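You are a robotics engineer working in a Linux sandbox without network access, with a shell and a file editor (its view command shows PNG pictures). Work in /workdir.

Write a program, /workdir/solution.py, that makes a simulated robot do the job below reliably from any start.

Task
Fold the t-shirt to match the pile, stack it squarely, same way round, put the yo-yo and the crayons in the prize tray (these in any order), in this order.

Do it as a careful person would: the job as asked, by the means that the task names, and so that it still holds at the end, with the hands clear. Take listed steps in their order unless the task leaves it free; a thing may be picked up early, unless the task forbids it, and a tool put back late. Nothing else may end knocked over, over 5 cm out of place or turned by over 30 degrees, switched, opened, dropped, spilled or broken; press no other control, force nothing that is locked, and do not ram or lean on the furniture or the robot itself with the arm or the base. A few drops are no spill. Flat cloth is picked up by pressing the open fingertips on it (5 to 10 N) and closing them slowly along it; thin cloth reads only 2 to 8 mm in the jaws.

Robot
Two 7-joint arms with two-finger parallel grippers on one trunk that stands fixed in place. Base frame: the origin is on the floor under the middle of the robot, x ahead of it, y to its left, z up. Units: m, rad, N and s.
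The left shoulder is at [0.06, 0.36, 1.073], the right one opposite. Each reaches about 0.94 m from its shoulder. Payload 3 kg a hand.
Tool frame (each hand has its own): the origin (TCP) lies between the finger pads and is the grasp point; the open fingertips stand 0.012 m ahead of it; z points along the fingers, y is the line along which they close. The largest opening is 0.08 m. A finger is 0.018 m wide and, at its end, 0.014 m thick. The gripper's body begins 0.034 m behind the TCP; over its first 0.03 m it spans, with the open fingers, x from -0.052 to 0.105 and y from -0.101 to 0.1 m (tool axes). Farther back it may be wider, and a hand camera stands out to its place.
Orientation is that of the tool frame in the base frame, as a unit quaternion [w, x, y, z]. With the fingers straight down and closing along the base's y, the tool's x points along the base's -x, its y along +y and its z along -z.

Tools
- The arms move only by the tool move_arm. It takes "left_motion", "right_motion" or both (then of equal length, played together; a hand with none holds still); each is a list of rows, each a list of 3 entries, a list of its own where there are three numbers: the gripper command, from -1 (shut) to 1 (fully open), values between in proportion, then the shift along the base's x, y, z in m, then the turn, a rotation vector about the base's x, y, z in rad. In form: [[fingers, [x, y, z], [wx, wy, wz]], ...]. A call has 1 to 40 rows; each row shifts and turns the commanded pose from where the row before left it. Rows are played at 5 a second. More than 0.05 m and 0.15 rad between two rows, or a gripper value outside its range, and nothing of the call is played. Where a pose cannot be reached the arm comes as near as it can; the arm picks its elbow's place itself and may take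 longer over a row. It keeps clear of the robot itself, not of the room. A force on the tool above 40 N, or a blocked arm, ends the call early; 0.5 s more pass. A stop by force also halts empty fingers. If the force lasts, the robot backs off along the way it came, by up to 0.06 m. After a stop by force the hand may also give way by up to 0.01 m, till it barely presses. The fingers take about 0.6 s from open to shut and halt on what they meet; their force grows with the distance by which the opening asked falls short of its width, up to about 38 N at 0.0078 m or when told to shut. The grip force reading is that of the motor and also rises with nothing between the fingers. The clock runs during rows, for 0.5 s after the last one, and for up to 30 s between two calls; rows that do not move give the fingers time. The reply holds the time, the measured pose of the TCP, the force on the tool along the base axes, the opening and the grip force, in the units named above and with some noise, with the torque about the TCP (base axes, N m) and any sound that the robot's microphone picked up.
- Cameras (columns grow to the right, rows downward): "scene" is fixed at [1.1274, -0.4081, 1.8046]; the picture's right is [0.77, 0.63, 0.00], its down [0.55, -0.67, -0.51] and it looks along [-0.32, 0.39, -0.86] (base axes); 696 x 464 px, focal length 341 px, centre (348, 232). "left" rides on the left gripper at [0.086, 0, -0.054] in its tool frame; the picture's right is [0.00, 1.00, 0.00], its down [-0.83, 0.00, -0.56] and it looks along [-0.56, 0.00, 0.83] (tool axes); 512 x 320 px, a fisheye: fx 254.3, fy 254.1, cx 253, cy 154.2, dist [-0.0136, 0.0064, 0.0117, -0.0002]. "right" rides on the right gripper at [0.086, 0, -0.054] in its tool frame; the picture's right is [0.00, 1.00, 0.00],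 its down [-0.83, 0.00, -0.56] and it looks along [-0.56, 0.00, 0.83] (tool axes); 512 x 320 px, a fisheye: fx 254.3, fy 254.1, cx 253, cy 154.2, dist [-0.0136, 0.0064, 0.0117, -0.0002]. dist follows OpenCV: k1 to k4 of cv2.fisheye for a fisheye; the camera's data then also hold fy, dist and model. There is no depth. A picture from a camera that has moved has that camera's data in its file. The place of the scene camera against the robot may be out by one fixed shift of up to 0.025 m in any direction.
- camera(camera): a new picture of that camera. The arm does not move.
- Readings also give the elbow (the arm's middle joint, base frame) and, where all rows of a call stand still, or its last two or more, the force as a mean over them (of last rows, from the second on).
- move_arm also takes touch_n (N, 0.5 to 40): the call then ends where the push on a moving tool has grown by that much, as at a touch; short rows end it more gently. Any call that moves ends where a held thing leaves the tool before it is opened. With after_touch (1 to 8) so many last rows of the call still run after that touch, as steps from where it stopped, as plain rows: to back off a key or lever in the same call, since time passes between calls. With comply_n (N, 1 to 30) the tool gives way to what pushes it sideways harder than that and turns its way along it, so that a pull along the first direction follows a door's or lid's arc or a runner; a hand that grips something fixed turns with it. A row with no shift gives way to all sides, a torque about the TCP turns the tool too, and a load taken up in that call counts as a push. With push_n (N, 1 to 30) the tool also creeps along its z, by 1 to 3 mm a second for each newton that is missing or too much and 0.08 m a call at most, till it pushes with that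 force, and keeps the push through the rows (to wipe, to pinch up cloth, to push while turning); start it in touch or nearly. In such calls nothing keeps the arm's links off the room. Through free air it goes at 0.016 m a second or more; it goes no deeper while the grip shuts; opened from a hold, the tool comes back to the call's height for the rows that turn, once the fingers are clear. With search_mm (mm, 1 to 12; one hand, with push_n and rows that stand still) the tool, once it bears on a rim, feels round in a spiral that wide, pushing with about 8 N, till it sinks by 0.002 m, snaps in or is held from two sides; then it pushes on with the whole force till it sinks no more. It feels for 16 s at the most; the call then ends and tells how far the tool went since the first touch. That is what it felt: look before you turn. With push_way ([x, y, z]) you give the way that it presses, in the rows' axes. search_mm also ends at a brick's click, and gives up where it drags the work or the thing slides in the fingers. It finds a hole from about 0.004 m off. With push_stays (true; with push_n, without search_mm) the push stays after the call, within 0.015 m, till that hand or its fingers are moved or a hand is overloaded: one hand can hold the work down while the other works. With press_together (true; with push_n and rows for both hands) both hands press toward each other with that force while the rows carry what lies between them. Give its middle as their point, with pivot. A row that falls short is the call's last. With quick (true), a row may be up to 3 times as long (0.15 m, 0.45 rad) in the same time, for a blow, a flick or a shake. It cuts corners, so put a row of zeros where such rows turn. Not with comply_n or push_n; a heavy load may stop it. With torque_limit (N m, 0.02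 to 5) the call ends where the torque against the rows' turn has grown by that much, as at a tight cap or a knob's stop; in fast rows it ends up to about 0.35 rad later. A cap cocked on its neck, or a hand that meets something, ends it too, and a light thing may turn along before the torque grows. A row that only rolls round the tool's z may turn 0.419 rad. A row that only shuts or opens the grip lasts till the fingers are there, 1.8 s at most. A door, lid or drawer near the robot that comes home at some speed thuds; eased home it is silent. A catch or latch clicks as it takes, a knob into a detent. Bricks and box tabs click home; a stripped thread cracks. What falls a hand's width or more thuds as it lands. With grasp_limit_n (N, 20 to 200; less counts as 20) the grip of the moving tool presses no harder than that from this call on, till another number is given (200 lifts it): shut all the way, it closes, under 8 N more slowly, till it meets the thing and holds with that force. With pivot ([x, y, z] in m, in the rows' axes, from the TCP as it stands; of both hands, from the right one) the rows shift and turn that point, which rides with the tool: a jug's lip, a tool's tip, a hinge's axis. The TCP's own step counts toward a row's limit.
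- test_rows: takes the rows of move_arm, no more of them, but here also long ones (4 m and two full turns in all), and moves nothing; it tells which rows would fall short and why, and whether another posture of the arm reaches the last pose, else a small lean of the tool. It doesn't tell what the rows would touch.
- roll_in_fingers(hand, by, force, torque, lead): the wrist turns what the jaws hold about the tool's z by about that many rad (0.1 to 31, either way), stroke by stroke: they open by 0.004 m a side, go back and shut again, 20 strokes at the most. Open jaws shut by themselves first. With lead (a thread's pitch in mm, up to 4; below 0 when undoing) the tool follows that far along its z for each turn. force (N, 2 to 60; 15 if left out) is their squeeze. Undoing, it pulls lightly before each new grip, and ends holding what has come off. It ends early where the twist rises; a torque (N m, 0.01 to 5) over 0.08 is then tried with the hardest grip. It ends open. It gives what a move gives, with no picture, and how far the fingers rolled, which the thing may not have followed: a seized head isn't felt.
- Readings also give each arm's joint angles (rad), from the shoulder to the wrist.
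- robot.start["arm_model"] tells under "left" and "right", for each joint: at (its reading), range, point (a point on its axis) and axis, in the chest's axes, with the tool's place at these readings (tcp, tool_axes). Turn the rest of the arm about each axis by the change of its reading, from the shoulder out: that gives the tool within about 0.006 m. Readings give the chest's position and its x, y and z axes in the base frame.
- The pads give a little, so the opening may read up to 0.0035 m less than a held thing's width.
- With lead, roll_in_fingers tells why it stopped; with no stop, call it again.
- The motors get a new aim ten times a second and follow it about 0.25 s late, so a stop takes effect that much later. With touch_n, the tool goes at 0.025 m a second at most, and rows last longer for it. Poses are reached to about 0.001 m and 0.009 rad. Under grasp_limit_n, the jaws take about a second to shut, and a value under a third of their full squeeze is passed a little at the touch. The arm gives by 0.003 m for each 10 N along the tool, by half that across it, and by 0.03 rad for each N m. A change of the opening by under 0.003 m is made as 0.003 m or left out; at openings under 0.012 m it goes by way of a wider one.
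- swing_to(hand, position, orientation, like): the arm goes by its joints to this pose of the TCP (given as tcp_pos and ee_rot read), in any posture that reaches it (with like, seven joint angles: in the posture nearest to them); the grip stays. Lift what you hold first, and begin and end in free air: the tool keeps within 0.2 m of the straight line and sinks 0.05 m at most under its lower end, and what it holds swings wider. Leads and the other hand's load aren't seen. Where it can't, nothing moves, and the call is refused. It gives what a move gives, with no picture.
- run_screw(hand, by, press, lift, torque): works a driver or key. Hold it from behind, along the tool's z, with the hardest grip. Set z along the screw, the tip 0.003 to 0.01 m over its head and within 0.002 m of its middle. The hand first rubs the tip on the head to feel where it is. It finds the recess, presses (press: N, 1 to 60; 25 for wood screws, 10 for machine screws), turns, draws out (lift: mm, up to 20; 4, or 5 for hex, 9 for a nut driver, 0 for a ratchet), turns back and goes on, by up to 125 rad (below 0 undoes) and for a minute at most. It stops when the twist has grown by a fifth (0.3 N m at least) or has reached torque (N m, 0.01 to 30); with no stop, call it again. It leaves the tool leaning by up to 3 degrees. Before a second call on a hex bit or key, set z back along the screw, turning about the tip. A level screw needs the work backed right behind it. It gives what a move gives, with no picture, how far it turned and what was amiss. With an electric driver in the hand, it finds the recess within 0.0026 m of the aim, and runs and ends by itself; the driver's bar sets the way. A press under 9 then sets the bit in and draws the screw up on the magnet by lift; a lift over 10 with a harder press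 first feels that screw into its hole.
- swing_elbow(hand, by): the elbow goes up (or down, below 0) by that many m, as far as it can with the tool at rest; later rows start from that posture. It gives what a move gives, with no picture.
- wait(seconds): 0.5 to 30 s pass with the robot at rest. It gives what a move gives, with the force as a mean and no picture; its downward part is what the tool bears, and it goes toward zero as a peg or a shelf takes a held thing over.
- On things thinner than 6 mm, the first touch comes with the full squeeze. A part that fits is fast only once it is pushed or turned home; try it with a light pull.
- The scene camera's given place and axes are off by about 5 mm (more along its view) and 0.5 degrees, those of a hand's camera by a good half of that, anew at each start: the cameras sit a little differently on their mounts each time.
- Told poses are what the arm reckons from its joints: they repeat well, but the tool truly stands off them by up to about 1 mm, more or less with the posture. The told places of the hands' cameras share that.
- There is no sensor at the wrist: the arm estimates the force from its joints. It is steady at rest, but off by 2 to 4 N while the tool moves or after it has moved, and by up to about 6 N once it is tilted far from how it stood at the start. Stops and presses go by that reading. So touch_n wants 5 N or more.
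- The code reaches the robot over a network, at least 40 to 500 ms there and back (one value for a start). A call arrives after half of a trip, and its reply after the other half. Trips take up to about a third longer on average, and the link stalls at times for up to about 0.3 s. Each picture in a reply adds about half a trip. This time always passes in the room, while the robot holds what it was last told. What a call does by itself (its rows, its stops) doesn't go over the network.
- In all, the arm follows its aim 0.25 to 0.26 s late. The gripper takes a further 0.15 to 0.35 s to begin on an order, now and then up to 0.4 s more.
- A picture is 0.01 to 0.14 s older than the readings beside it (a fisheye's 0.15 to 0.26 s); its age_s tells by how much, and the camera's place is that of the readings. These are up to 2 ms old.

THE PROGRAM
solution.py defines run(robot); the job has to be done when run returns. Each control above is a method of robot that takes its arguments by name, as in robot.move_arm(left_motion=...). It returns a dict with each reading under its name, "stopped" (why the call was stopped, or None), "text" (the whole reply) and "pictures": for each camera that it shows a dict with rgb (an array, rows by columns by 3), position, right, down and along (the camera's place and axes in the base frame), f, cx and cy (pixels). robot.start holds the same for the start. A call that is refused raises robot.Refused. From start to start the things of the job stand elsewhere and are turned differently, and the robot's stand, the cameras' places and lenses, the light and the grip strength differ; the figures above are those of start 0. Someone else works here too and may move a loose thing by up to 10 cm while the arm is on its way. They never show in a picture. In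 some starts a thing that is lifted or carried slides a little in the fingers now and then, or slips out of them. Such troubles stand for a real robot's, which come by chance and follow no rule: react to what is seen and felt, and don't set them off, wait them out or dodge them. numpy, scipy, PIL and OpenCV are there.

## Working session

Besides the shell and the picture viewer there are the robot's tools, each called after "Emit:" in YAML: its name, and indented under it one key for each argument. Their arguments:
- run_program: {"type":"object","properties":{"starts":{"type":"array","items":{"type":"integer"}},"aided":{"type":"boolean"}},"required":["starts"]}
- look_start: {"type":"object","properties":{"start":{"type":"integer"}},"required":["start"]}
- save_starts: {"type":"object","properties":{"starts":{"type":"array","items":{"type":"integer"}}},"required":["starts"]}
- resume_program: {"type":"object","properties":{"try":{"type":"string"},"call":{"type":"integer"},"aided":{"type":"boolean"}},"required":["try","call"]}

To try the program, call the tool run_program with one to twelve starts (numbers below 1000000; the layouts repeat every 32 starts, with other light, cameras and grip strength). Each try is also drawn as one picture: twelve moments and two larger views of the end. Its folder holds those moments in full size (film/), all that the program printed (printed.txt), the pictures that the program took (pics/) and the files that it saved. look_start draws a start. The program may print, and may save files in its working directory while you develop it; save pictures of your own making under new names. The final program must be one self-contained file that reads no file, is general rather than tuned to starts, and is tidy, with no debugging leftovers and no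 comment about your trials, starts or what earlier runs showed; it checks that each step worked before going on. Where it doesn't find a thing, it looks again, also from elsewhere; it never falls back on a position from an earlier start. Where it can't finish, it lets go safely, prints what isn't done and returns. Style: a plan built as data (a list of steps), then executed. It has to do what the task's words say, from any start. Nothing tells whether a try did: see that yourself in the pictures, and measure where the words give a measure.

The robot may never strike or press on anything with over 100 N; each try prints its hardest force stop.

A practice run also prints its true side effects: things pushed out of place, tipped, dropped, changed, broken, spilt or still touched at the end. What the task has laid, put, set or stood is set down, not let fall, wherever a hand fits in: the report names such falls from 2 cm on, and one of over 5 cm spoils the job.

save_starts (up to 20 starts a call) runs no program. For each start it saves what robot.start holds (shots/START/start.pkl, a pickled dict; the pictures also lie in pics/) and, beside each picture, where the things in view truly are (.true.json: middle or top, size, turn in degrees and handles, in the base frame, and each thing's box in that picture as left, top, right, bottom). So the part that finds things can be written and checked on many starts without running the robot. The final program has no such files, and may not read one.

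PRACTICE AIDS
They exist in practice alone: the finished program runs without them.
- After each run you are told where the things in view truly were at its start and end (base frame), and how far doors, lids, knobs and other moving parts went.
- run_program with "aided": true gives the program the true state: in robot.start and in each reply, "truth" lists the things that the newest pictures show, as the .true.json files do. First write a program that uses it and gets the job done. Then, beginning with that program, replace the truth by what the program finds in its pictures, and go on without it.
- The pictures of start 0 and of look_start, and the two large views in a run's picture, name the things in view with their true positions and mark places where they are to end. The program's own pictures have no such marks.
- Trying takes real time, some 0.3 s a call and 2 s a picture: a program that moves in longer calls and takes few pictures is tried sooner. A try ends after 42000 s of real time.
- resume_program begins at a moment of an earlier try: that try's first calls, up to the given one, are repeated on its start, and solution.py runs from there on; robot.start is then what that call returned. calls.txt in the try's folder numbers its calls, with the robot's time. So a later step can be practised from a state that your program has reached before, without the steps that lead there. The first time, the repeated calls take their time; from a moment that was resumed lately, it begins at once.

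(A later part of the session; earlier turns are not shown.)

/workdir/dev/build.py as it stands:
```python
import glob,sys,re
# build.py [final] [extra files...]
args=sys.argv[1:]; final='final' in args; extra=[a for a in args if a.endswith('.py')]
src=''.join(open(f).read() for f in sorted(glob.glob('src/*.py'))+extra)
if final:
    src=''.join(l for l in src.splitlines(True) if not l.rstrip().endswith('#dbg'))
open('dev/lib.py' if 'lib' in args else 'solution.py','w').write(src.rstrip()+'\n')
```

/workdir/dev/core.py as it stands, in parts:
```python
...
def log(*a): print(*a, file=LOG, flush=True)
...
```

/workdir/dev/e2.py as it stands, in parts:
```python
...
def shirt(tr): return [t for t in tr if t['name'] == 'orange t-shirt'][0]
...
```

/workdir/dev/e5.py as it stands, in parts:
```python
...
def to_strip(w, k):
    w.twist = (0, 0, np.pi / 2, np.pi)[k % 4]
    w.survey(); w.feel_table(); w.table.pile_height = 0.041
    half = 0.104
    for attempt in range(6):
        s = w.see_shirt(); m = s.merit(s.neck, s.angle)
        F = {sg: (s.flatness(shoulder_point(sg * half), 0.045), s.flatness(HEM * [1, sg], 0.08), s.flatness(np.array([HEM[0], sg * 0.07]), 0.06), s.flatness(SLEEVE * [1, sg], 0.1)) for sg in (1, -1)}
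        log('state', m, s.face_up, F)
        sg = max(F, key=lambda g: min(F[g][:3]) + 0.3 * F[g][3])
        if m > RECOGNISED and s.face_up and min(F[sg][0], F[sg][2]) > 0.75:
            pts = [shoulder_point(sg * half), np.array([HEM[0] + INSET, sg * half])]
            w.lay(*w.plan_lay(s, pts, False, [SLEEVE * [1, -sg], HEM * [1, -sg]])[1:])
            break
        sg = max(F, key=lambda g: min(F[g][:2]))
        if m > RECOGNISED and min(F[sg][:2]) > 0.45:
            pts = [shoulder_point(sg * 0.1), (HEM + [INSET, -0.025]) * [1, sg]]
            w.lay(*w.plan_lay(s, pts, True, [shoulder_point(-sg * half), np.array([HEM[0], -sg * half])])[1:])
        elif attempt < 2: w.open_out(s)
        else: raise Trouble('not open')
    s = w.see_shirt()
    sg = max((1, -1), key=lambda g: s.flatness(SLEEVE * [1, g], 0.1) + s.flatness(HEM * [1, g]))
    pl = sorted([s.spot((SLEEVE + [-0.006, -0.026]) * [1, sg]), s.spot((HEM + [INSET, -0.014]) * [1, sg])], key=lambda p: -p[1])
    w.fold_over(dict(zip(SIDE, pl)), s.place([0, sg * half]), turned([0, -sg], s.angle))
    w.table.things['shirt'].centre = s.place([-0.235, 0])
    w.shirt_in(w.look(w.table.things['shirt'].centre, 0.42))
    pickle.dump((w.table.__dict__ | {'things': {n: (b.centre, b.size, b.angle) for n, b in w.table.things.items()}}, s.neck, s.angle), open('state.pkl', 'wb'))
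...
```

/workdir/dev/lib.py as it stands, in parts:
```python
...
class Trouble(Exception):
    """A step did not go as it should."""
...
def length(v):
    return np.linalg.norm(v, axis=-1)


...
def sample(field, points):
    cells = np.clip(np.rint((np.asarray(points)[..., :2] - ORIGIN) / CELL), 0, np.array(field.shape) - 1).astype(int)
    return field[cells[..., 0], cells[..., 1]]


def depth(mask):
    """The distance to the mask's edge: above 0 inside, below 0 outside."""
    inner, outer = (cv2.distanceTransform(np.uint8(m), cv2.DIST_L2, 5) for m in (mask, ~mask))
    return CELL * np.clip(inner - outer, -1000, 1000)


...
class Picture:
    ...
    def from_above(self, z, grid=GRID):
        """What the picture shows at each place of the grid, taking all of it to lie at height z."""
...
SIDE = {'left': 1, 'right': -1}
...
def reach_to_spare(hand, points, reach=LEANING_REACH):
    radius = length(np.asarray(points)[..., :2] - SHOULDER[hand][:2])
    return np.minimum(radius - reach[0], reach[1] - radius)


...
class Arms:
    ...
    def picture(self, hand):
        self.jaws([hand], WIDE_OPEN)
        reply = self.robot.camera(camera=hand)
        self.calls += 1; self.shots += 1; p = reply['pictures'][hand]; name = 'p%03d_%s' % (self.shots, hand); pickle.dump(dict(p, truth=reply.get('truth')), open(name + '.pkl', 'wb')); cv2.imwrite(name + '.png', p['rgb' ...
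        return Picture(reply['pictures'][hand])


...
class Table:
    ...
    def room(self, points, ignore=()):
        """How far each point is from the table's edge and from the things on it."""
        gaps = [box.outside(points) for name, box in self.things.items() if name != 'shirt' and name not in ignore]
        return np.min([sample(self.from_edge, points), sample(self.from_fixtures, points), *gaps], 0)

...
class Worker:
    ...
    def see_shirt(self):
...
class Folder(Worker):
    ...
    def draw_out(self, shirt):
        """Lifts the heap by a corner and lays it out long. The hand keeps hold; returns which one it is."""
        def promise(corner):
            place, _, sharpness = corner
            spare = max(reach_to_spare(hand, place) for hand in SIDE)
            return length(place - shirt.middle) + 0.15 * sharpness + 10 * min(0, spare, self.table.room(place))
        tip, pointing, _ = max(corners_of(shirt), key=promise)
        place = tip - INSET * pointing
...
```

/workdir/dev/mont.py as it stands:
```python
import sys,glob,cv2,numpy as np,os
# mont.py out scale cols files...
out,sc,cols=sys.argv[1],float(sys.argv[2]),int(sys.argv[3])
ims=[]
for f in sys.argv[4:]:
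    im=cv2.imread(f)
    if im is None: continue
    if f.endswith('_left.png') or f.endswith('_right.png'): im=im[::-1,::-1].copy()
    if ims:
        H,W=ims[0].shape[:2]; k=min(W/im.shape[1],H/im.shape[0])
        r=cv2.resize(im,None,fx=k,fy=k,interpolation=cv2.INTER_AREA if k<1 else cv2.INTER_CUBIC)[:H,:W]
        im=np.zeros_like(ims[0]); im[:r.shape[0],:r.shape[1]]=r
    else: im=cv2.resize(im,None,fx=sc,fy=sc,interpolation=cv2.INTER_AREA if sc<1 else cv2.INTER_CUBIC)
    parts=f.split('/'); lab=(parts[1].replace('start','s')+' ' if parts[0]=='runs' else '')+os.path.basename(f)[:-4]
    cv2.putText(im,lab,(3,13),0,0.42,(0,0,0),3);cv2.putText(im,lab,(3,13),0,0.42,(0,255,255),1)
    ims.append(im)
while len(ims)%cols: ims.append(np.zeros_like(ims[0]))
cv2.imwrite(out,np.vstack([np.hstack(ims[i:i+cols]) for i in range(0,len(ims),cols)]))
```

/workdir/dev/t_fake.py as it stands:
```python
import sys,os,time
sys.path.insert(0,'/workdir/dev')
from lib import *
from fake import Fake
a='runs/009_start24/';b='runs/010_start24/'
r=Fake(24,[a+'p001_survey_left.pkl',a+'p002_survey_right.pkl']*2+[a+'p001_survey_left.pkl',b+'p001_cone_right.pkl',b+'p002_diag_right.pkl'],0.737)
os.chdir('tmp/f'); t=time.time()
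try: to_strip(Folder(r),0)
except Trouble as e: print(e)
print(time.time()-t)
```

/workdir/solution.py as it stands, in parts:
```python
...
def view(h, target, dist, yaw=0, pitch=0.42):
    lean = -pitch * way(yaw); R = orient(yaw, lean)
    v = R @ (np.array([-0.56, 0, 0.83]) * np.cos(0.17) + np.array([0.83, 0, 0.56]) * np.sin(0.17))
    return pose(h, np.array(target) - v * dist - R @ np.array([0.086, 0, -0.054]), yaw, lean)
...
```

View /workdir/tmp/a.png

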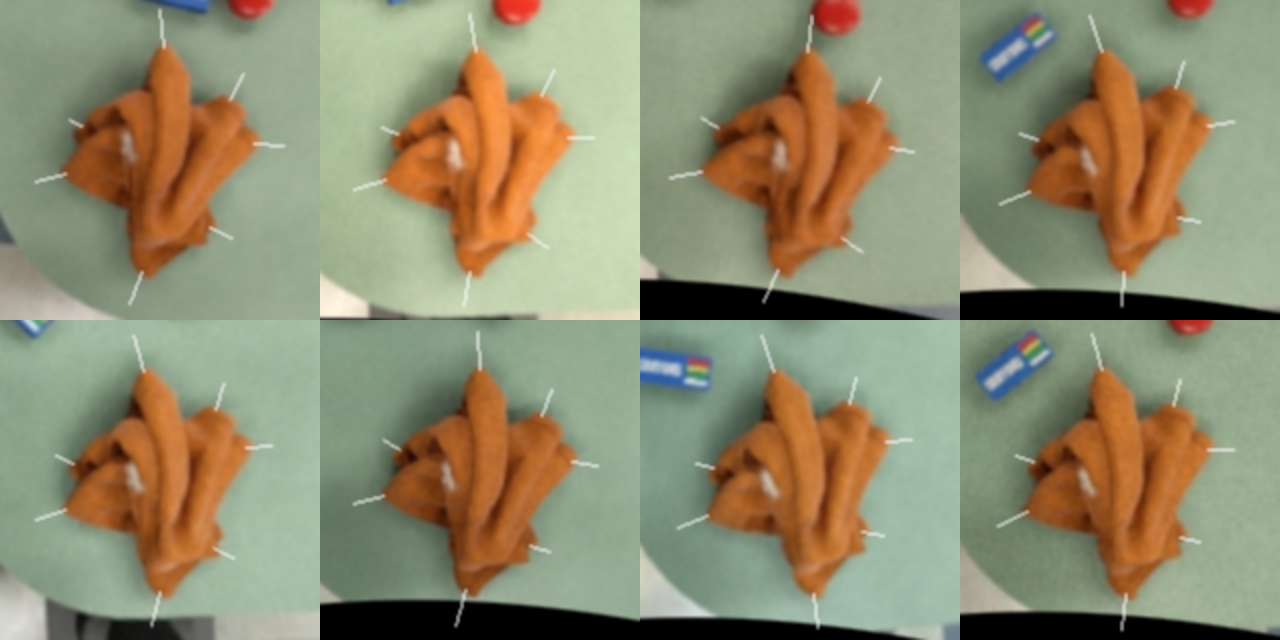

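```bash
cd /workdir && python3 - <<'E'
s=open('src/f_fold.py').read()
s=s.replace('''        def promise(corner):
            place, _, sharpness = corner
            spare = max(reach_to_spare(hand, place) for hand in SIDE)
            return length(place - shirt.middle) + 0.15 * sharpness + 10 * min(0, spare, self.table.room(place))
''','''        views = [self.arms.picture(hand).from_above(self.table.z + 0.004) for hand in SIDE]
        raised = np.maximum(depth(np.any([view['table'] for view in views], 0)), 0)

        def promise(corner):
            """The shirt's own corners stick out far, are about square and lie on the table."""
            place, _, sharpness = corner
            spare = min(0, max(reach_to_spare(hand, place) for hand in SIDE) + 0.02, self.table.room(place))
            return length(place - shirt.middle) - 0.15 * abs(sharpness - 0.7) - 2 * sample(raised, place) + 10 * spare
''')
open('src/f_fold.py','w').write(s)
E
python3 dev/build.py lib dev/e5.py && sed -i "s/\]\*2+\[a+'p001_survey_left.pkl',/]*2+[a+'p001_survey_left.pkl']*2+[a+'p002_survey_right.pkl',/" dev/t_fake.py && python3 dev/t_fake.py 2>&1 | grep -v "^ *[0-9]" | cut -c1-200 | head -8;  python3 dev/t_fake.py 2>&1 | tail -5| cut -c1-200; python3 dev/build.py dev/e5.py
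```

```text
survey 0.7450000000000002 {'yo-yo': Box(centre=array([0.624, 0.149]), size=array([0.048, 0.042]), angle=np.float64(1.5707963267948966)), 'crayons': Box(centre=array([0.555, 0.364]), size=array([0.064,
table z 0.737
state 0.25392853929395814 False {1: (np.float64(0.0), np.float64(0.0), np.float64(0.4782608695652174), np.float64(0.0)), -1: (np.float64(0.0), np.float64(1.0), np.float64(0.9583333333333334), np.float
draw_out left [0.301 0.22 ] 0.002170216814854191 [0.4  0.42] 1.6345396409241069
   pinch cost 0.247190925286573
open_out [ 0.458 -0.09 ] 0.502707168286128 0.023496840673461285 [ 0.34  -0.075] 0.3637433141292103
   pinch cost 0.0845069798129892
state 1.0542911303697102 True {1: (np.float64(1.0), np.float64(0.0), np.float64(0.0), np.float64(1.0)), -1: (np.float64(1.0), np.float64(0.6774193548387096), np.float64(0.6666666666666666), np.float64
122 let_go     t=245.3 r=10 l [ 0.423  0.063  0.815 -2.367  0.    -0.   ] F[0.0, 0.0, 0.0] w22.0 g0 r [ 0.252 -0.23   0.815  0.775 -0.387 -0.361] F[0.0, 0.0, 0.0] w22.0 g0  
123 travel     t=250.6 r=10 l [ 0.52  0.36  1.33 -0.   -0.42  0.  ] F[0.0, 0.0, 0.0] w22.0 g0 r [ 0.423 -0.036  1.076  0.    -0.37   0.   ] F[0.0, 0.0, 0.0] w22.0 g0  
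124 picture    t=251.5 r=10 r [ 0.423 -0.036  1.076  0.    -0.37   0.   ] F[0.0, 0.0, 0.0] w80.0 g0  
125 p022_right
9.774872064590454
```

```bash
cd /workdir && sed -i 's/for attempt in range(6)/for attempt in range(4)/' dev/e5.py && python3 - <<'E'
s=open('/workdir/dev/e5.py').read()
s=s.replace("        else: raise Trouble('not open')\n","        else: raise Trouble('not open')\n    else:\n        w.see_shirt(); raise Trouble('too many')\n")
open('/workdir/dev/e5.py','w').write(s)
E
python3 dev/build.py dev/e5.py && python3 -m py_compile solution.py
```

```text
(no output)
```

Emit:
run_program:
  starts: [24,56,32,50,20,25,17,19,9,30,22,49]
  aided: true

```text
start 24: the program ran to its end; ended at 113 s after 53 calls; force stops 1, the hardest at 40 N; side effects: fd tee is still touched; picture: runs/011_start24/film.png
truly, at the start (base frame, m): orange t-shirt middle [0.435, 0.237, 0.763], its own corners (two of the hem, then the upper outer ends) [[0.461, 0.183, 0.742], [0.413, 0.207, 0.738], [0.468, 0.248, 0.738], [0.289, 0.229, 0.744]], the middle of its top edge [0.395, 0.276, 0.738], 20% lying open; yo-yo middle [0.634, 0.146, 0.753], turned -92.0 degrees; tray top [0.759, -0.458, 0.741], turned -100.0 degrees; crayons middle [0.572, 0.358, 0.747], turned -52.0 degrees; pizza box leaflet middle [0.83, 0.209, 0.869], turned -87.0 degrees; folded orange t-shirt middle [0.478, -0.444, 0.768], turned -90.0 degrees; prize tray middle [0.759, -0.458, 0.752], turned -100.0 degrees; folded orange t-shirt middle [0.476, -0.455, 0.747], turned -93.0 degrees
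truly, at the end (base frame, m): orange t-shirt middle [0.35, -0.019, 0.932], its own corners (two of the hem, then the upper outer ends) [[0.399, -0.01, 0.846], [0.301, -0.155, 0.738], [0.419, 0.039, 0.741], [0.309, 0.022, 1.194]], the middle of its top edge [0.284, 0.002, 0.967], 13% lying open; yo-yo middle [0.634, 0.146, 0.753], turned -92.0 degrees; tray top [0.759, -0.458, 0.741], turned -100.0 degrees; crayons middle [0.572, 0.358, 0.747], turned -52.0 degrees
trouble a move ended early (out of reach)

start 56: the program ran to its end; ended at 103 s after 56 calls; force stops 2, the hardest at 50 N; side effects: fd tee is still touched; picture: runs/011_start56/film.png
truly, at the start (base frame, m): orange t-shirt middle [0.435, 0.237, 0.77], its own corners (two of the hem, then the upper outer ends) [[0.461, 0.183, 0.749], [0.413, 0.207, 0.745], [0.468, 0.248, 0.745], [0.289, 0.229, 0.751]], the middle of its top edge [0.395, 0.276, 0.745], 20% lying open; yo-yo middle [0.634, 0.146, 0.76], turned -92.0 degrees; tray top [0.759, -0.458, 0.748], turned -100.0 degrees; crayons middle [0.572, 0.358, 0.754], turned -52.0 degrees; pizza box leaflet middle [0.83, 0.209, 0.876], turned -87.0 degrees; folded orange t-shirt middle [0.478, -0.444, 0.775], turned -90.0 degrees; prize tray middle [0.759, -0.458, 0.759], turned -100.0 degrees; folded orange t-shirt middle [0.476, -0.455, 0.754], turned -93.0 degrees
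truly, at the end (base frame, m): orange t-shirt middle [0.339, -0.065, 0.963], its own corners (two of the hem, then the upper outer ends) [[0.335, 0.009, 0.865], [0.29, -0.099, 0.745], [0.424, -0.069, 0.76], [0.312, -0.003, 1.221]], the middle of its top edge [0.353, 0.023, 1.011], 12% lying open; yo-yo middle [0.634, 0.146, 0.76], turned -92.0 degrees; tray top [0.759, -0.458, 0.748], turned -100.0 degrees; crayons middle [0.572, 0.358, 0.754], turned -52.0 degrees
trouble a move ended early (out of reach)

start 32: the program ran to its end; ended at 45 s after 26 calls; force stops 1, the hardest at 40 N; side effects: fd tee is still touched; picture: runs/011_start32/film.png
truly, at the start (base frame, m): orange t-shirt middle [0.416, 0.249, 0.764], its own corners (two of the hem, then the upper outer ends) [[0.433, 0.191, 0.743], [0.389, 0.223, 0.739], [0.45, 0.255, 0.739], [0.271, 0.264, 0.745]], the middle of its top edge [0.383, 0.293, 0.739], 21% lying open; yo-yo middle [0.646, 0.221, 0.754], turned -23.0 degrees; tray top [0.664, -0.328, 0.742], turned -122.0 degrees; crayons middle [0.645, 0.378, 0.748], turned 99.0 degrees
truly, at the end (base frame, m): orange t-shirt middle [0.366, 0.262, 0.878], its own corners (two of the hem, then the upper outer ends) [[0.341, 0.292, 0.774], [0.364, 0.235, 0.739], [0.403, 0.282, 0.739], [0.307, 0.246, 1.154]], the middle of its top edge [0.303, 0.218, 0.907], 16% lying open; yo-yo middle [0.646, 0.221, 0.754], turned -23.0 degrees; tray top [0.664, -0.328, 0.742], turned -122.0 degrees; crayons middle [0.645, 0.378, 0.748], turned 99.0 degrees
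trouble a move ended early (out of reach)

start 50: the program ran to its end; ended at 98 s after 52 calls; force stops 0; side effects: none; picture: runs/011_start50/film.png
truly, at the start (base frame, m): orange t-shirt middle [0.437, 0.207, 0.771], its own corners (two of the hem, then the upper outer ends) [[0.466, 0.155, 0.75], [0.417, 0.176, 0.746], [0.47, 0.221, 0.745], [0.292, 0.19, 0.751]], the middle of its top edge [0.395, 0.243, 0.746], 20% lying open; yo-yo middle [0.66, 0.192, 0.76], turned 141.0 degrees; tray top [0.837, -0.47, 0.748], turned -88.0 degrees; crayons middle [0.57, 0.355, 0.754], turned -98.0 degrees; pizza box leaflet middle [0.827, 0.197, 0.877], turned -84.0 degrees
truly, at the end (base frame, m): orange t-shirt middle [0.417, -0.126, 0.753], its own corners (two of the hem, then the upper outer ends) [[0.437, -0.222, 0.746], [0.383, -0.398, 0.746], [0.676, -0.176, 0.748], [0.239, 0.038, 0.752]], the middle of its top edge [0.502, 0.05, 0.746], 66% lying open; yo-yo middle [0.66, 0.192, 0.76], turned 141.0 degrees; tray top [0.837, -0.47, 0.748], turned -88.0 degrees; crayons middle [0.57, 0.355, 0.754], turned -98.0 degrees
trouble a move ended early (out of reach)

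start 20: the program ran to its end; ended at 121 s after 53 calls; force stops 1, the hardest at 58 N; side effects: fd tee is still touched; picture: runs/011_start20/film.png
truly, at the start (base frame, m): orange t-shirt middle [0.414, 0.112, 0.775], its own corners (two of the hem, then the upper outer ends) [[0.428, 0.054, 0.755], [0.386, 0.088, 0.751], [0.449, 0.117, 0.75], [0.27, 0.134, 0.756]], the middle of its top edge [0.383, 0.158, 0.751], 21% lying open; yo-yo middle [0.592, 0.068, 0.765], turned 97.0 degrees; tray top [0.77, -0.476, 0.753], turned -80.0 degrees; crayons middle [0.654, 0.237, 0.759], turned -56.0 degrees; pizza box leaflet middle [0.817, 0.116, 0.882], turned -90.0 degrees
truly, at the end (base frame, m): orange t-shirt middle [0.543, -0.115, 0.759], its own corners (two of the hem, then the upper outer ends) [[0.487, -0.391, 0.751], [0.758, -0.32, 0.774], [0.563, -0.02, 0.75], [0.267, -0.088, 0.759]], the middle of its top edge [0.487, 0.098, 0.751], 77% lying open; yo-yo middle [0.592, 0.068, 0.765], turned 97.0 degrees; tray top [0.77, -0.476, 0.753], turned -80.0 degrees; crayons middle [0.654, 0.237, 0.759], turned -56.0 degrees; prize tray middle [0.77, -0.476, 0.764], turned -80.0 degrees; pizza box leaflet middle [0.817, 0.116, 0.882], turned -90.0 degrees; folded orange t-shirt middle [0.426, -0.541, 0.78], turned -92.0 degrees; folded orange t-shirt middle [0.423, -0.551, 0.759], turned -95.0 degrees
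trouble a move ended early (stopped in row 3 (left hand): the force on the tool passed its limit at 58 N (the readings are from after the stop); the commanded pose is now the measured one)

start 25: the program ran to its end; ended at 118 s after 53 calls; force stops 1, the hardest at 40 N; side effects: fd tee is still touched; picture: runs/011_start25/film.png
truly, at the start (base frame, m): orange t-shirt middle [0.476, 0.149, 0.774], its own corners (two of the hem, then the upper outer ends) [[0.5, 0.095, 0.753], [0.453, 0.12, 0.75], [0.509, 0.16, 0.749], [0.33, 0.144, 0.755]], the middle of its top edge [0.436, 0.188, 0.75], 20% lying open; yo-yo middle [0.717, 0.103, 0.764], turned -106.0 degrees; tray top [0.806, -0.494, 0.752], turned -89.0 degrees; crayons middle [0.694, 0.315, 0.758], turned -134.0 degrees; folded orange t-shirt middle [0.518, -0.459, 0.779], turned -96.0 degrees; folded orange t-shirt middle [0.515, -0.474, 0.758], turned -99.0 degrees
truly, at the end (base frame, m): orange t-shirt middle [0.374, -0.013, 0.937], its own corners (two of the hem, then the upper outer ends) [[0.306, 0.033, 0.853], [0.462, -0.016, 0.761], [0.351, -0.072, 0.754], [0.351, 0.037, 1.212]], the middle of its top edge [0.39, 0.005, 0.976], 13% lying open; yo-yo middle [0.717, 0.103, 0.764], turned -106.0 degrees; tray top [0.806, -0.494, 0.752], turned -89.0 degrees; crayons middle [0.694, 0.315, 0.758], turned -134.0 degrees
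trouble a move ended early (out of reach)

start 17: the program ran to its end; ended at 194 s after 92 calls; force stops 0; side effects: none; picture: runs/011_start17/film.png
truly, at the start (base frame, m): orange t-shirt middle [0.52, 0.259, 0.758], its own corners (two of the hem, then the upper outer ends) [[0.534, 0.201, 0.737], [0.492, 0.234, 0.733], [0.554, 0.263, 0.733], [0.375, 0.28, 0.739]], the middle of its top edge [0.488, 0.304, 0.733], 20% lying open; yo-yo middle [0.714, 0.144, 0.748], turned -6.0 degrees; tray top [0.724, -0.433, 0.736], turned -93.0 degrees; crayons middle [0.725, 0.237, 0.742], turned 76.0 degrees
truly, at the end (base frame, m): orange t-shirt middle [0.567, -0.072, 0.737], its own corners (two of the hem, then the upper outer ends) [[0.568, -0.347, 0.733], [0.804, -0.215, 0.733], [0.549, 0.032, 0.733], [0.29, -0.075, 0.736]], the middle of its top edge [0.489, 0.132, 0.733], 80% lying open; yo-yo middle [0.714, 0.144, 0.748], turned -6.0 degrees; tray top [0.724, -0.433, 0.736], turned -93.0 degrees; crayons middle [0.725, 0.237, 0.742], turned 76.0 degrees
trouble too many

start 19: the program ran to its end; ended at 110 s after 53 calls; force stops 1, the hardest at 40 N; side effects: fd tee is still touched; picture: runs/011_start19/film.png
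truly, at the start (base frame, m): orange t-shirt middle [0.467, 0.15, 0.769], its own corners (two of the hem, then the upper outer ends) [[0.486, 0.094, 0.748], [0.441, 0.123, 0.744], [0.501, 0.158, 0.743], [0.321, 0.16, 0.749]], the middle of its top edge [0.431, 0.193, 0.744], 20% lying open; yo-yo middle [0.658, 0.101, 0.758], turned -107.0 degrees; tray top [0.76, -0.482, 0.746], turned -118.0 degrees; crayons middle [0.692, 0.218, 0.752], turned -69.0 degrees; pizza box leaflet middle [0.854, 0.172, 0.875], turned -88.0 degrees
truly, at the end (base frame, m): orange t-shirt middle [0.355, -0.011, 0.935], its own corners (two of the hem, then the upper outer ends) [[0.296, -0.065, 0.857], [0.438, 0.1, 0.744], [0.381, -0.124, 0.743], [0.314, -0.001, 1.217]], the middle of its top edge [0.411, 0.03, 0.974], 15% lying open; yo-yo middle [0.658, 0.101, 0.758], turned -107.0 degrees; tray top [0.76, -0.482, 0.746], turned -118.0 degrees; crayons middle [0.692, 0.218, 0.752], turned -69.0 degrees
trouble a move ended early (out of reach)

start 9: the program ran to its end; ended at 106 s after 56 calls; force stops 0; side effects: fd tee is still touched; picture: runs/011_start9/film.png
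truly, at the start (base frame, m): orange t-shirt middle [0.452, 0.266, 0.773], its own corners (two of the hem, then the upper outer ends) [[0.458, 0.207, 0.752], [0.421, 0.245, 0.748], [0.487, 0.266, 0.748], [0.312, 0.307, 0.754]], the middle of its top edge [0.427, 0.315, 0.748], 20% lying open; yo-yo middle [0.601, 0.178, 0.763], turned 102.0 degrees; tray top [0.707, -0.4, 0.751], turned -67.0 degrees; crayons middle [0.683, 0.329, 0.757], turned 21.0 degrees; pizza box leaflet middle [0.847, 0.248, 0.879], turned -93.0 degrees
truly, at the end (base frame, m): orange t-shirt middle [0.327, -0.18, 0.897], its own corners (two of the hem, then the upper outer ends) [[0.374, -0.152, 0.798], [0.224, -0.308, 0.692], [0.52, -0.22, 0.764], [0.283, -0.115, 1.166]], the middle of its top edge [0.318, -0.115, 0.916], 25% lying open; yo-yo middle [0.601, 0.178, 0.763], turned 102.0 degrees; tray top [0.707, -0.4, 0.751], turned -67.0 degrees; crayons middle [0.683, 0.329, 0.757], turned 21.0 degrees
trouble a move ended early (out of reach)

start 30: the program ran to its end; ended at 182 s after 83 calls; force stops 0; side effects: none; picture: runs/011_start30/film.png
truly, at the start (base frame, m): orange t-shirt middle [0.459, 0.268, 0.759], its own corners (two of the hem, then the upper outer ends) [[0.477, 0.211, 0.738], [0.433, 0.242, 0.734], [0.493, 0.275, 0.734], [0.313, 0.28, 0.74]], the middle of its top edge [0.424, 0.312, 0.734], 21% lying open; yo-yo middle [0.606, 0.137, 0.749], turned 4.0 degrees; tray top [0.678, -0.474, 0.737], turned -112.0 degrees; crayons middle [0.625, 0.374, 0.743], turned -97.0 degrees; pizza box leaflet middle [0.836, 0.195, 0.865], turned -93.0 degrees; folded orange t-shirt middle [0.395, -0.459, 0.764], turned -97.0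 degrees; prize tray middle [0.678, -0.474, 0.748], turned -112.0 degrees
truly, at the end (base frame, m): orange t-shirt middle [0.458, -0.003, 0.743], its own corners (two of the hem, then the upper outer ends) [[0.598, -0.193, 0.75], [0.548, -0.224, 0.737], [0.404, 0.102, 0.738], [0.404, 0.042, 0.761]], the middle of its top edge [0.374, 0.184, 0.735], 51% lying open; yo-yo middle [0.632, 0.103, 0.749], turned -10.0 degrees; tray top [0.678, -0.474, 0.737], turned -112.0 degrees; crayons middle [0.625, 0.374, 0.743], turned -97.0 degrees

start 22: the program ran to its end; ended at 115 s after 53 calls; force stops 0; side effects: fd tee is still touched; picture: runs/011_start22/film.png
truly, at the start (base frame, m): orange t-shirt middle [0.499, 0.168, 0.776], its own corners (two of the hem, then the upper outer ends) [[0.539, 0.123, 0.755], [0.486, 0.133, 0.751], [0.527, 0.188, 0.751], [0.361, 0.119, 0.757]], the middle of its top edge [0.45, 0.193, 0.751], 20% lying open; yo-yo middle [0.655, 0.089, 0.766], turned -77.0 degrees; tray top [0.711, -0.558, 0.754], turned -82.0 degrees; crayons middle [0.728, 0.307, 0.76], turned 108.0 degrees; folded orange t-shirt middle [0.465, -0.487, 0.781], turned -89.0 degrees; folded orange t-shirt middle [0.463, -0.494, 0.76], turned -92.0 degrees; pizza box leaflet middle [0.895, 0.161, 0.882], turned -91.0 degrees
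truly, at the end (base frame, m): orange t-shirt middle [0.376, -0.017, 0.944], its own corners (two of the hem, then the upper outer ends) [[0.404, 0.032, 0.849], [0.285, -0.104, 0.71], [0.457, 0.042, 0.755], [0.333, 0.014, 1.189]], the middle of its top edge [0.344, 0.007, 0.985], 16% lying open; yo-yo middle [0.655, 0.089, 0.766], turned -77.0 degrees; tray top [0.711, -0.558, 0.754], turned -82.0 degrees; crayons middle [0.728, 0.307, 0.76], turned 108.0 degrees
trouble a move ended early (out of reach)

start 49: the program ran to its end; ended at 265 s after 102 calls; force stops 0; side effects: none; picture: runs/011_start49/film.png
truly, at the start (base frame, m): orange t-shirt middle [0.559, 0.106, 0.764], its own corners (two of the hem, then the upper outer ends) [[0.573, 0.048, 0.743], [0.531, 0.081, 0.739], [0.593, 0.11, 0.738], [0.414, 0.126, 0.744]], the middle of its top edge [0.527, 0.151, 0.739], 20% lying open; yo-yo middle [0.753, -0.009, 0.753], turned -6.0 degrees; tray top [0.763, -0.587, 0.741], turned -93.0 degrees; crayons middle [0.764, 0.084, 0.747], turned 76.0 degrees; pizza box leaflet middle [0.932, 0.024, 0.87], turned -94.0 degrees; folded orange t-shirt middle [0.492, -0.642, 0.768], turned -95.0 degrees; prize tray middle [0.763, -0.587, 0.752], turned -93.0 degrees
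truly, at the end (base frame, m): orange t-shirt middle [0.594, -0.231, 0.744], its own corners (two of the hem, then the upper outer ends) [[0.682, 0.055, 0.739], [0.488, -0.027, 0.739], [0.358, -0.389, 0.742], [0.657, -0.323, 0.738]], the middle of its top edge [0.644, -0.441, 0.739], 74% lying open; yo-yo middle [0.753, -0.009, 0.753], turned -6.0 degrees; tray top [0.763, -0.587, 0.741], turned -93.0 degrees; crayons middle [0.764, 0.084, 0.747], turned 76.0 degrees
trouble too many
```

```bash
cd /workdir && for s in 24 56 32 50 20 25 19 9 22; do echo "== $s"; grep -h -e "limit" -e reach runs/011_start$s/log.txt | sed 's/F\[[^]]*\]//g' | cut -c1-400; done; python3 dev/mont.py tmp/a.png 0.7 7 $(for s in 24 56 50 20 25 17 19 9 30 22 49; do ls runs/011_start$s/o*.png | tail -n +2; done)
```

```text
== 24
 13 touch_down t=23.5 r=24 r [ 0.56  -0.12   0.749  0.448  0.    -0.002]  w80.0 g0 stopped in row 14 (right hand): the force on the tool passed its limit 
 53 lift_and_l t=113.2 r=1315 l [ 0.32   0.011  1.21  -0.842  0.003  0.003]  w4.5 g22  ['left hand out of reach, approached as far as the arm can: row 16 (row 16: the arm would meet the other arm; short by 0.007 m and 0.017 rad)']
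trouble a move ended early (out of reach)
== 56
 24 touch_down t=36.0 r=88 l [ 0.3    0.224  0.758 -0.127 -0.275  0.036]  w44.8 g0 stopped in row 5 (left hand): the force on the tool passed its limit a 
 54 touch_down t=96.5 r=1121 l [ 0.237  0.109  0.758 -0.674 -0.085  0.066]  w45.2 g0 stopped in row 6 (left hand): the force on the tool passed its limit a 
 56 lift_and_l t=102.7 r=1257 l [ 0.319 -0.026  1.23  -1.008 -0.001 -0.002]  w3.8 g32  ['left hand out of reach, approached as far as the arm can: row 16 (row 16: the arm would meet the other arm; short by 0.013 m and 0.017 rad)']
trouble a move ended early (out of reach)
== 32
 13 touch_down t=21.1 r=20 r [ 0.52  -0.079  0.75   0.547  0.001 -0.004]  w79.9 g0 stopped in row 11 (right hand): the force on the tool passed its limit 
 26 lift_and_l t=44.7 r=278 r [0.316 0.253 1.154 0.719 0.002 0.011]  w4.0 g27  ['right hand out of reach, approached as far as the arm can: row 15 (row 15: the arm would meet the other arm; short by 0.008 m and 0.035 rad)']
trouble a move ended early (out of reach)
== 50
 52 travel     t=98.4 r=1086 l [ 0.455  0.019  1.125 -0.884 -0.267 -0.118]  w45.0 g0  ['left hand out of reach, approached as far as the arm can: row 11 (row 11: the arm would meet the other arm; short by 0.012 m and 0.035 rad)']
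trouble a move ended early (out of reach)
== 20
 53 lift_and_l t=121.0 r=1485 l [ 0.583  0.087  0.797 -1.243  0.014 -0.015]  w3.2 g30 r [ 0.745 -0.287  0.78   1.906 -0.003 -0.   ]  w3.4 g30 stopped in row 3 (left hand): the force on the tool passed its limit a 
trouble a move ended early (stopped in row 3 (left hand): the force on the tool passed its limit at 58 N (the readings are from after the stop); the commanded pose is now the measured one)
== 25
 51 touch_down t=109.9 r=1235 l [ 0.305  0.148  0.761 -0.925 -0.016  0.017]  w45.0 g0 stopped in row 6 (left hand): the force on the tool passed its limit a 
 53 lift_and_l t=117.5 r=1370 l [ 0.36   0.016  1.212 -1.134 -0.002  0.001]  w4.0 g24  ['left hand out of reach, approached as far as the arm can: row 16 (row 16: the arm would meet the other arm; short by 0.041 m and 0.035 rad)']
trouble a move ended early (out of reach)
== 19
 51 touch_down t=102.2 r=1168 l [ 0.25   0.138  0.756 -3.994 -0.114  0.136]  w44.7 g0 stopped in row 6 (left hand): the force on the tool passed its limit a 
 53 lift_and_l t=109.5 r=1293 l [ 0.329 -0.     1.221 -3.054 -0.002  0.006]  w3.2 g27  ['left hand out of reach, approached as far as the arm can: row 17 (row 17: the arm would meet the other arm; short by 0.027 m and 0.105 rad)']
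trouble a move ended early (out of reach)
== 9
 56 lift_and_l t=106.4 r=1304 l [ 0.286 -0.119  1.176 -0.909  0.001 -0.003]  w3.3 g26  ['left hand out of reach, approached as far as the arm can: row 14 (row 14: the arm would meet the other arm; short by 0.004 m and 0.0 rad)']
trouble a move ended early (out of reach)
== 22
 53 lift_and_l t=115.1 r=1384 l [ 0.355  0.002  1.217 -0.39  -0.001  0.004]  w4.2 g23  ['left hand out of reach, approached as far as the arm can: row 16 (row 16: the arm would meet the other arm; short by 0.038 m and 0.035 rad)']
trouble a move ended early (out of reach)
```

View /workdir/tmp/a.png

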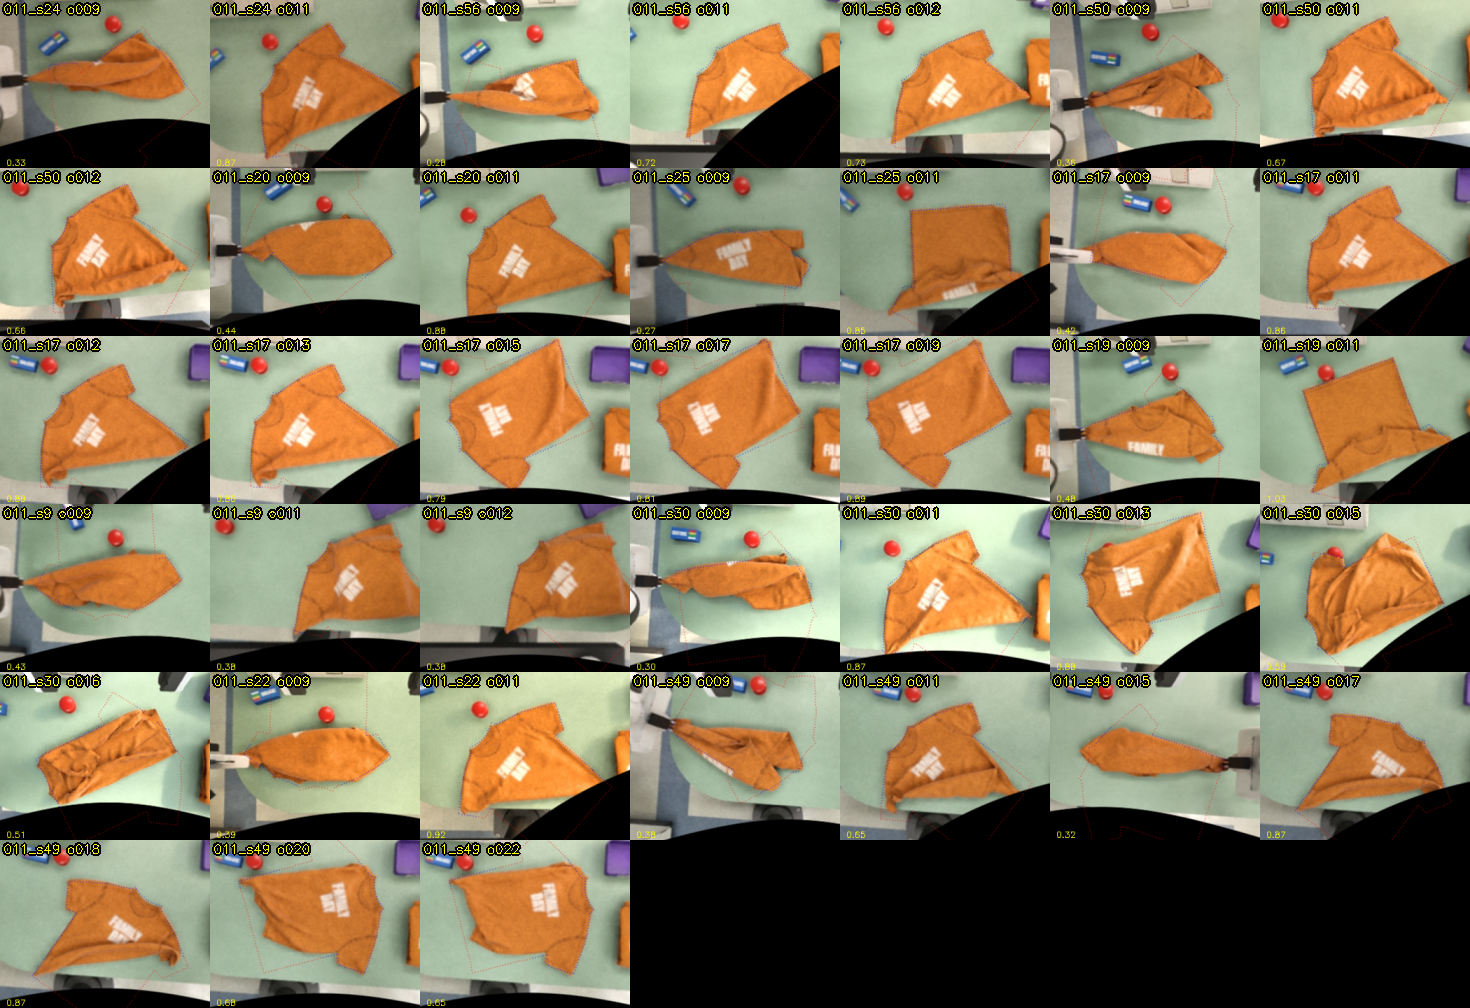

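```bash
cd /workdir && python3 - <<'E'
import glob,re,numpy as np
for d in sorted(glob.glob('runs/011_*')):
    L=open(d+'/log.txt').read().split('\n'); z=[float(l.split()[-1]) for l in L if l.startswith('table z')][0]; zs=[l.split()[1][:5] for l in L if l.startswith('survey')]
    out=[];pt=0
    for l in L:
        m=re.search(r't=([\d.]+)',l)
        if 'touch_down' in l:
            p=np.array(re.search(r'\[([^]]*)\]',l).group(1).split(),float); F=re.search(r'F\[([^]]*)\]',l).group(1).split(',')[2]
            out.append('%.0f/%.1f/%s'%((p[2]-z)*1e3,np.hypot(*p[4:]),F.strip()))
        if ' pinch ' in l and m and 'g0 ' not in l: out.append('[%.1fs %s]'%(float(m.group(1))-pt,' '.join(re.findall(r'w[\d.]+ g\d+',l))))
        if m: pt=float(m.group(1))
    print(d[14:],zs,round(z,4),*out)
E
grep -v picture runs/011_start30/log.txt | sed 's/F\[[^]]*\]//g' | cut -c1-24 | grep "t=" | awk '{printf "%s %s %s; ",$2,$3,$4}' ; grep -o "t=[0-9.]* r=[0-9]*" runs/011_start30/log.txt | tail -1; python3 dev/mont.py tmp/a.png 0.6 3 runs/011_start17/s0{14,16,18}.png runs/011_start30/s0{10,12,14}.png
```

```text
17 ['0.745'] 0.7323 12/0.0/-0.5 15/0.0/2.8 [2.4s w3.5 g33] 15/0.0/1.6 [2.0s w2.4 g26] 15/0.0/2.3 15/0.0/2.5 [2.2s w3.2 g33 w3.5 g33] 16/0.0/2.5 16/0.0/2.8 [2.1s w3.2 g33 w4.9 g30] 16/0.0/2.8 17/0.0/1.5 [2.0s w4.9 g34 w3.5 g32]
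19 ['0.750'] 0.7427 12/0.0/1.2 14/0.0/1.4 [3.6s w3.5 g27] 14/0.0/1.7 [3.2s w4.1 g27] 13/0.2/-1.1 [3.3s w3.2 g28]
20 ['0.750'] 0.7496 12/0.0/1.9 14/0.0/1.7 [2.2s w3.7 g24] 15/0.0/2.9 [2.2s w3.2 g29] 14/0.0/1.6 14/0.0/5.4 [2.3s w3.2 g30 w3.4 g30]
22 ['0.760'] 0.7499 12/0.0/0.8 15/0.0/2.2 [3.3s w3.9 g23] 15/0.0/2.3 [3.2s w3.4 g23] 14/0.0/1.9 [3.4s w4.3 g24]
24 ['0.745'] 0.7369 12/0.0/1.8 15/0.2/1.9 [4.0s w3.7 g22] 14/0.0/3.0 [3.2s w3.2 g22] 16/0.3/-0.3 [3.1s w4.5 g22]
25 ['0.750'] 0.7479 12/0.0/0.5 15/0.0/0.4 [3.1s w4.3 g24] 16/0.0/2.5 [3.2s w5.8 g24] 13/0.0/-1.3 [3.5s w4.0 g24]
30 ['0.740'] 0.7332 12/0.0/0.3 16/0.2/2.7 [2.2s w4.1 g23] 15/0.0/1.7 [2.3s w2.8 g29] 15/0.0/1.2 15/0.0/0.9 [1.8s w3.4 g29 w4.6 g29] 16/0.0/1.4 14/0.0/0.9 [2.1s w3.8 g27 w2.5 g29] 15/0.0/0.1 15/0.0/0.8 [2.0s w3.8 g23 w2.2 g29]
32 ['0.735'] 0.7379 12/0.0/0.0 14/0.0/1.7 [2.0s w4.0 g28]
49 ['0.745'] 0.7376 12/0.0/1.1 15/0.0/0.1 [2.4s w3.5 g32] 15/0.0/2.0 [2.5s w4.5 g24] 14/0.0/2.0 [2.6s w4.0 g23] 15/0.0/1.3 [2.6s w3.9 g32] 15/0.0/2.6 15/0.0/0.6 [2.2s w3.2 g32 w5.4 g27] 14/0.0/2.6 17/0.0/1.5 [2.2s w4.7 g28 w5.7 g30]
50 ['0.745'] 0.7447 12/0.0/-0.3 15/0.1/4.0 [3.4s w4.0 g27] 14/0.0/0.8 [3.2s w3.5 g27]
56 ['0.750'] 0.7437 12/0.0/0.7 14/0.3/0.0 [1.9s w3.0 g32] 15/0.0/3.2 [1.9s w4.2 g32] 14/0.1/0.3 [2.3s w3.8 g32]
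9 ['0.765'] 0.7469 12/0.0/0.6 16/0.3/2.0 [3.0s w3.7 g25] 15/0.0/0.1 [3.0s w3.1 g25] 11/0.0/0.0 [3.1s w3.4 g25]
travel t=2.8 r=2; travel t=8.7 r=1; travel t=12.4 r=; travel t=18.4 r=; touch_down t=21.8 r=; feel_heigh t=22.8 r=; travel t=26.7 r=; travel t=34.6 r=; pinch t=35.8 r=; touch_down t=37.6 r=; pinch t=39.8 r=; lift_and_l t=45.5 r=; lift_and_l t=51.2 r=; travel t=54.7 r=; travel t=60.1 r=; pinch t=61.3 r=; touch_down t=63.0 r=; pinch t=65.3 r=; lift_and_l t=70.4 r=; lift_and_l t=75.1 r=; lift_and_l t=76.4 r=; let_go t=77.6 r=; let_go t=78.9 r=; travel t=83.2 r=; travel t=93.7 r=; pinch t=94.9 r=; touch_down t=96.8 r=; touch_down t=98.7 r=; pinch t=100.5 r; lift_and_l t=105.4 r; lift_and_l t=110.1 r; lift_and_l t=111.3 r; let_go t=117.0 r; let_go t=118.3 r; travel t=122.5 r; travel t=131.4 r; pinch t=132.6 r; touch_down t=134.5 r; touch_down t=136.4 r; pinch t=138.5 r; lift_and_l t=142.9 r; lift_and_l t=147.3 r; lift_and_l t=148.6 r; let_go t=149.8 r; let_go t=151.1 r; travel t=155.4 r; travel t=162.5 r; pinch t=163.8 r; touch_down t=165.6 r; touch_down t=167.5 r; pinch t=169.5 r; fold_over t=173.2 r; let_go t=174.5 r; let_go t=175.7 r; travel t=180.4 r; t=182.1 r=1849
```

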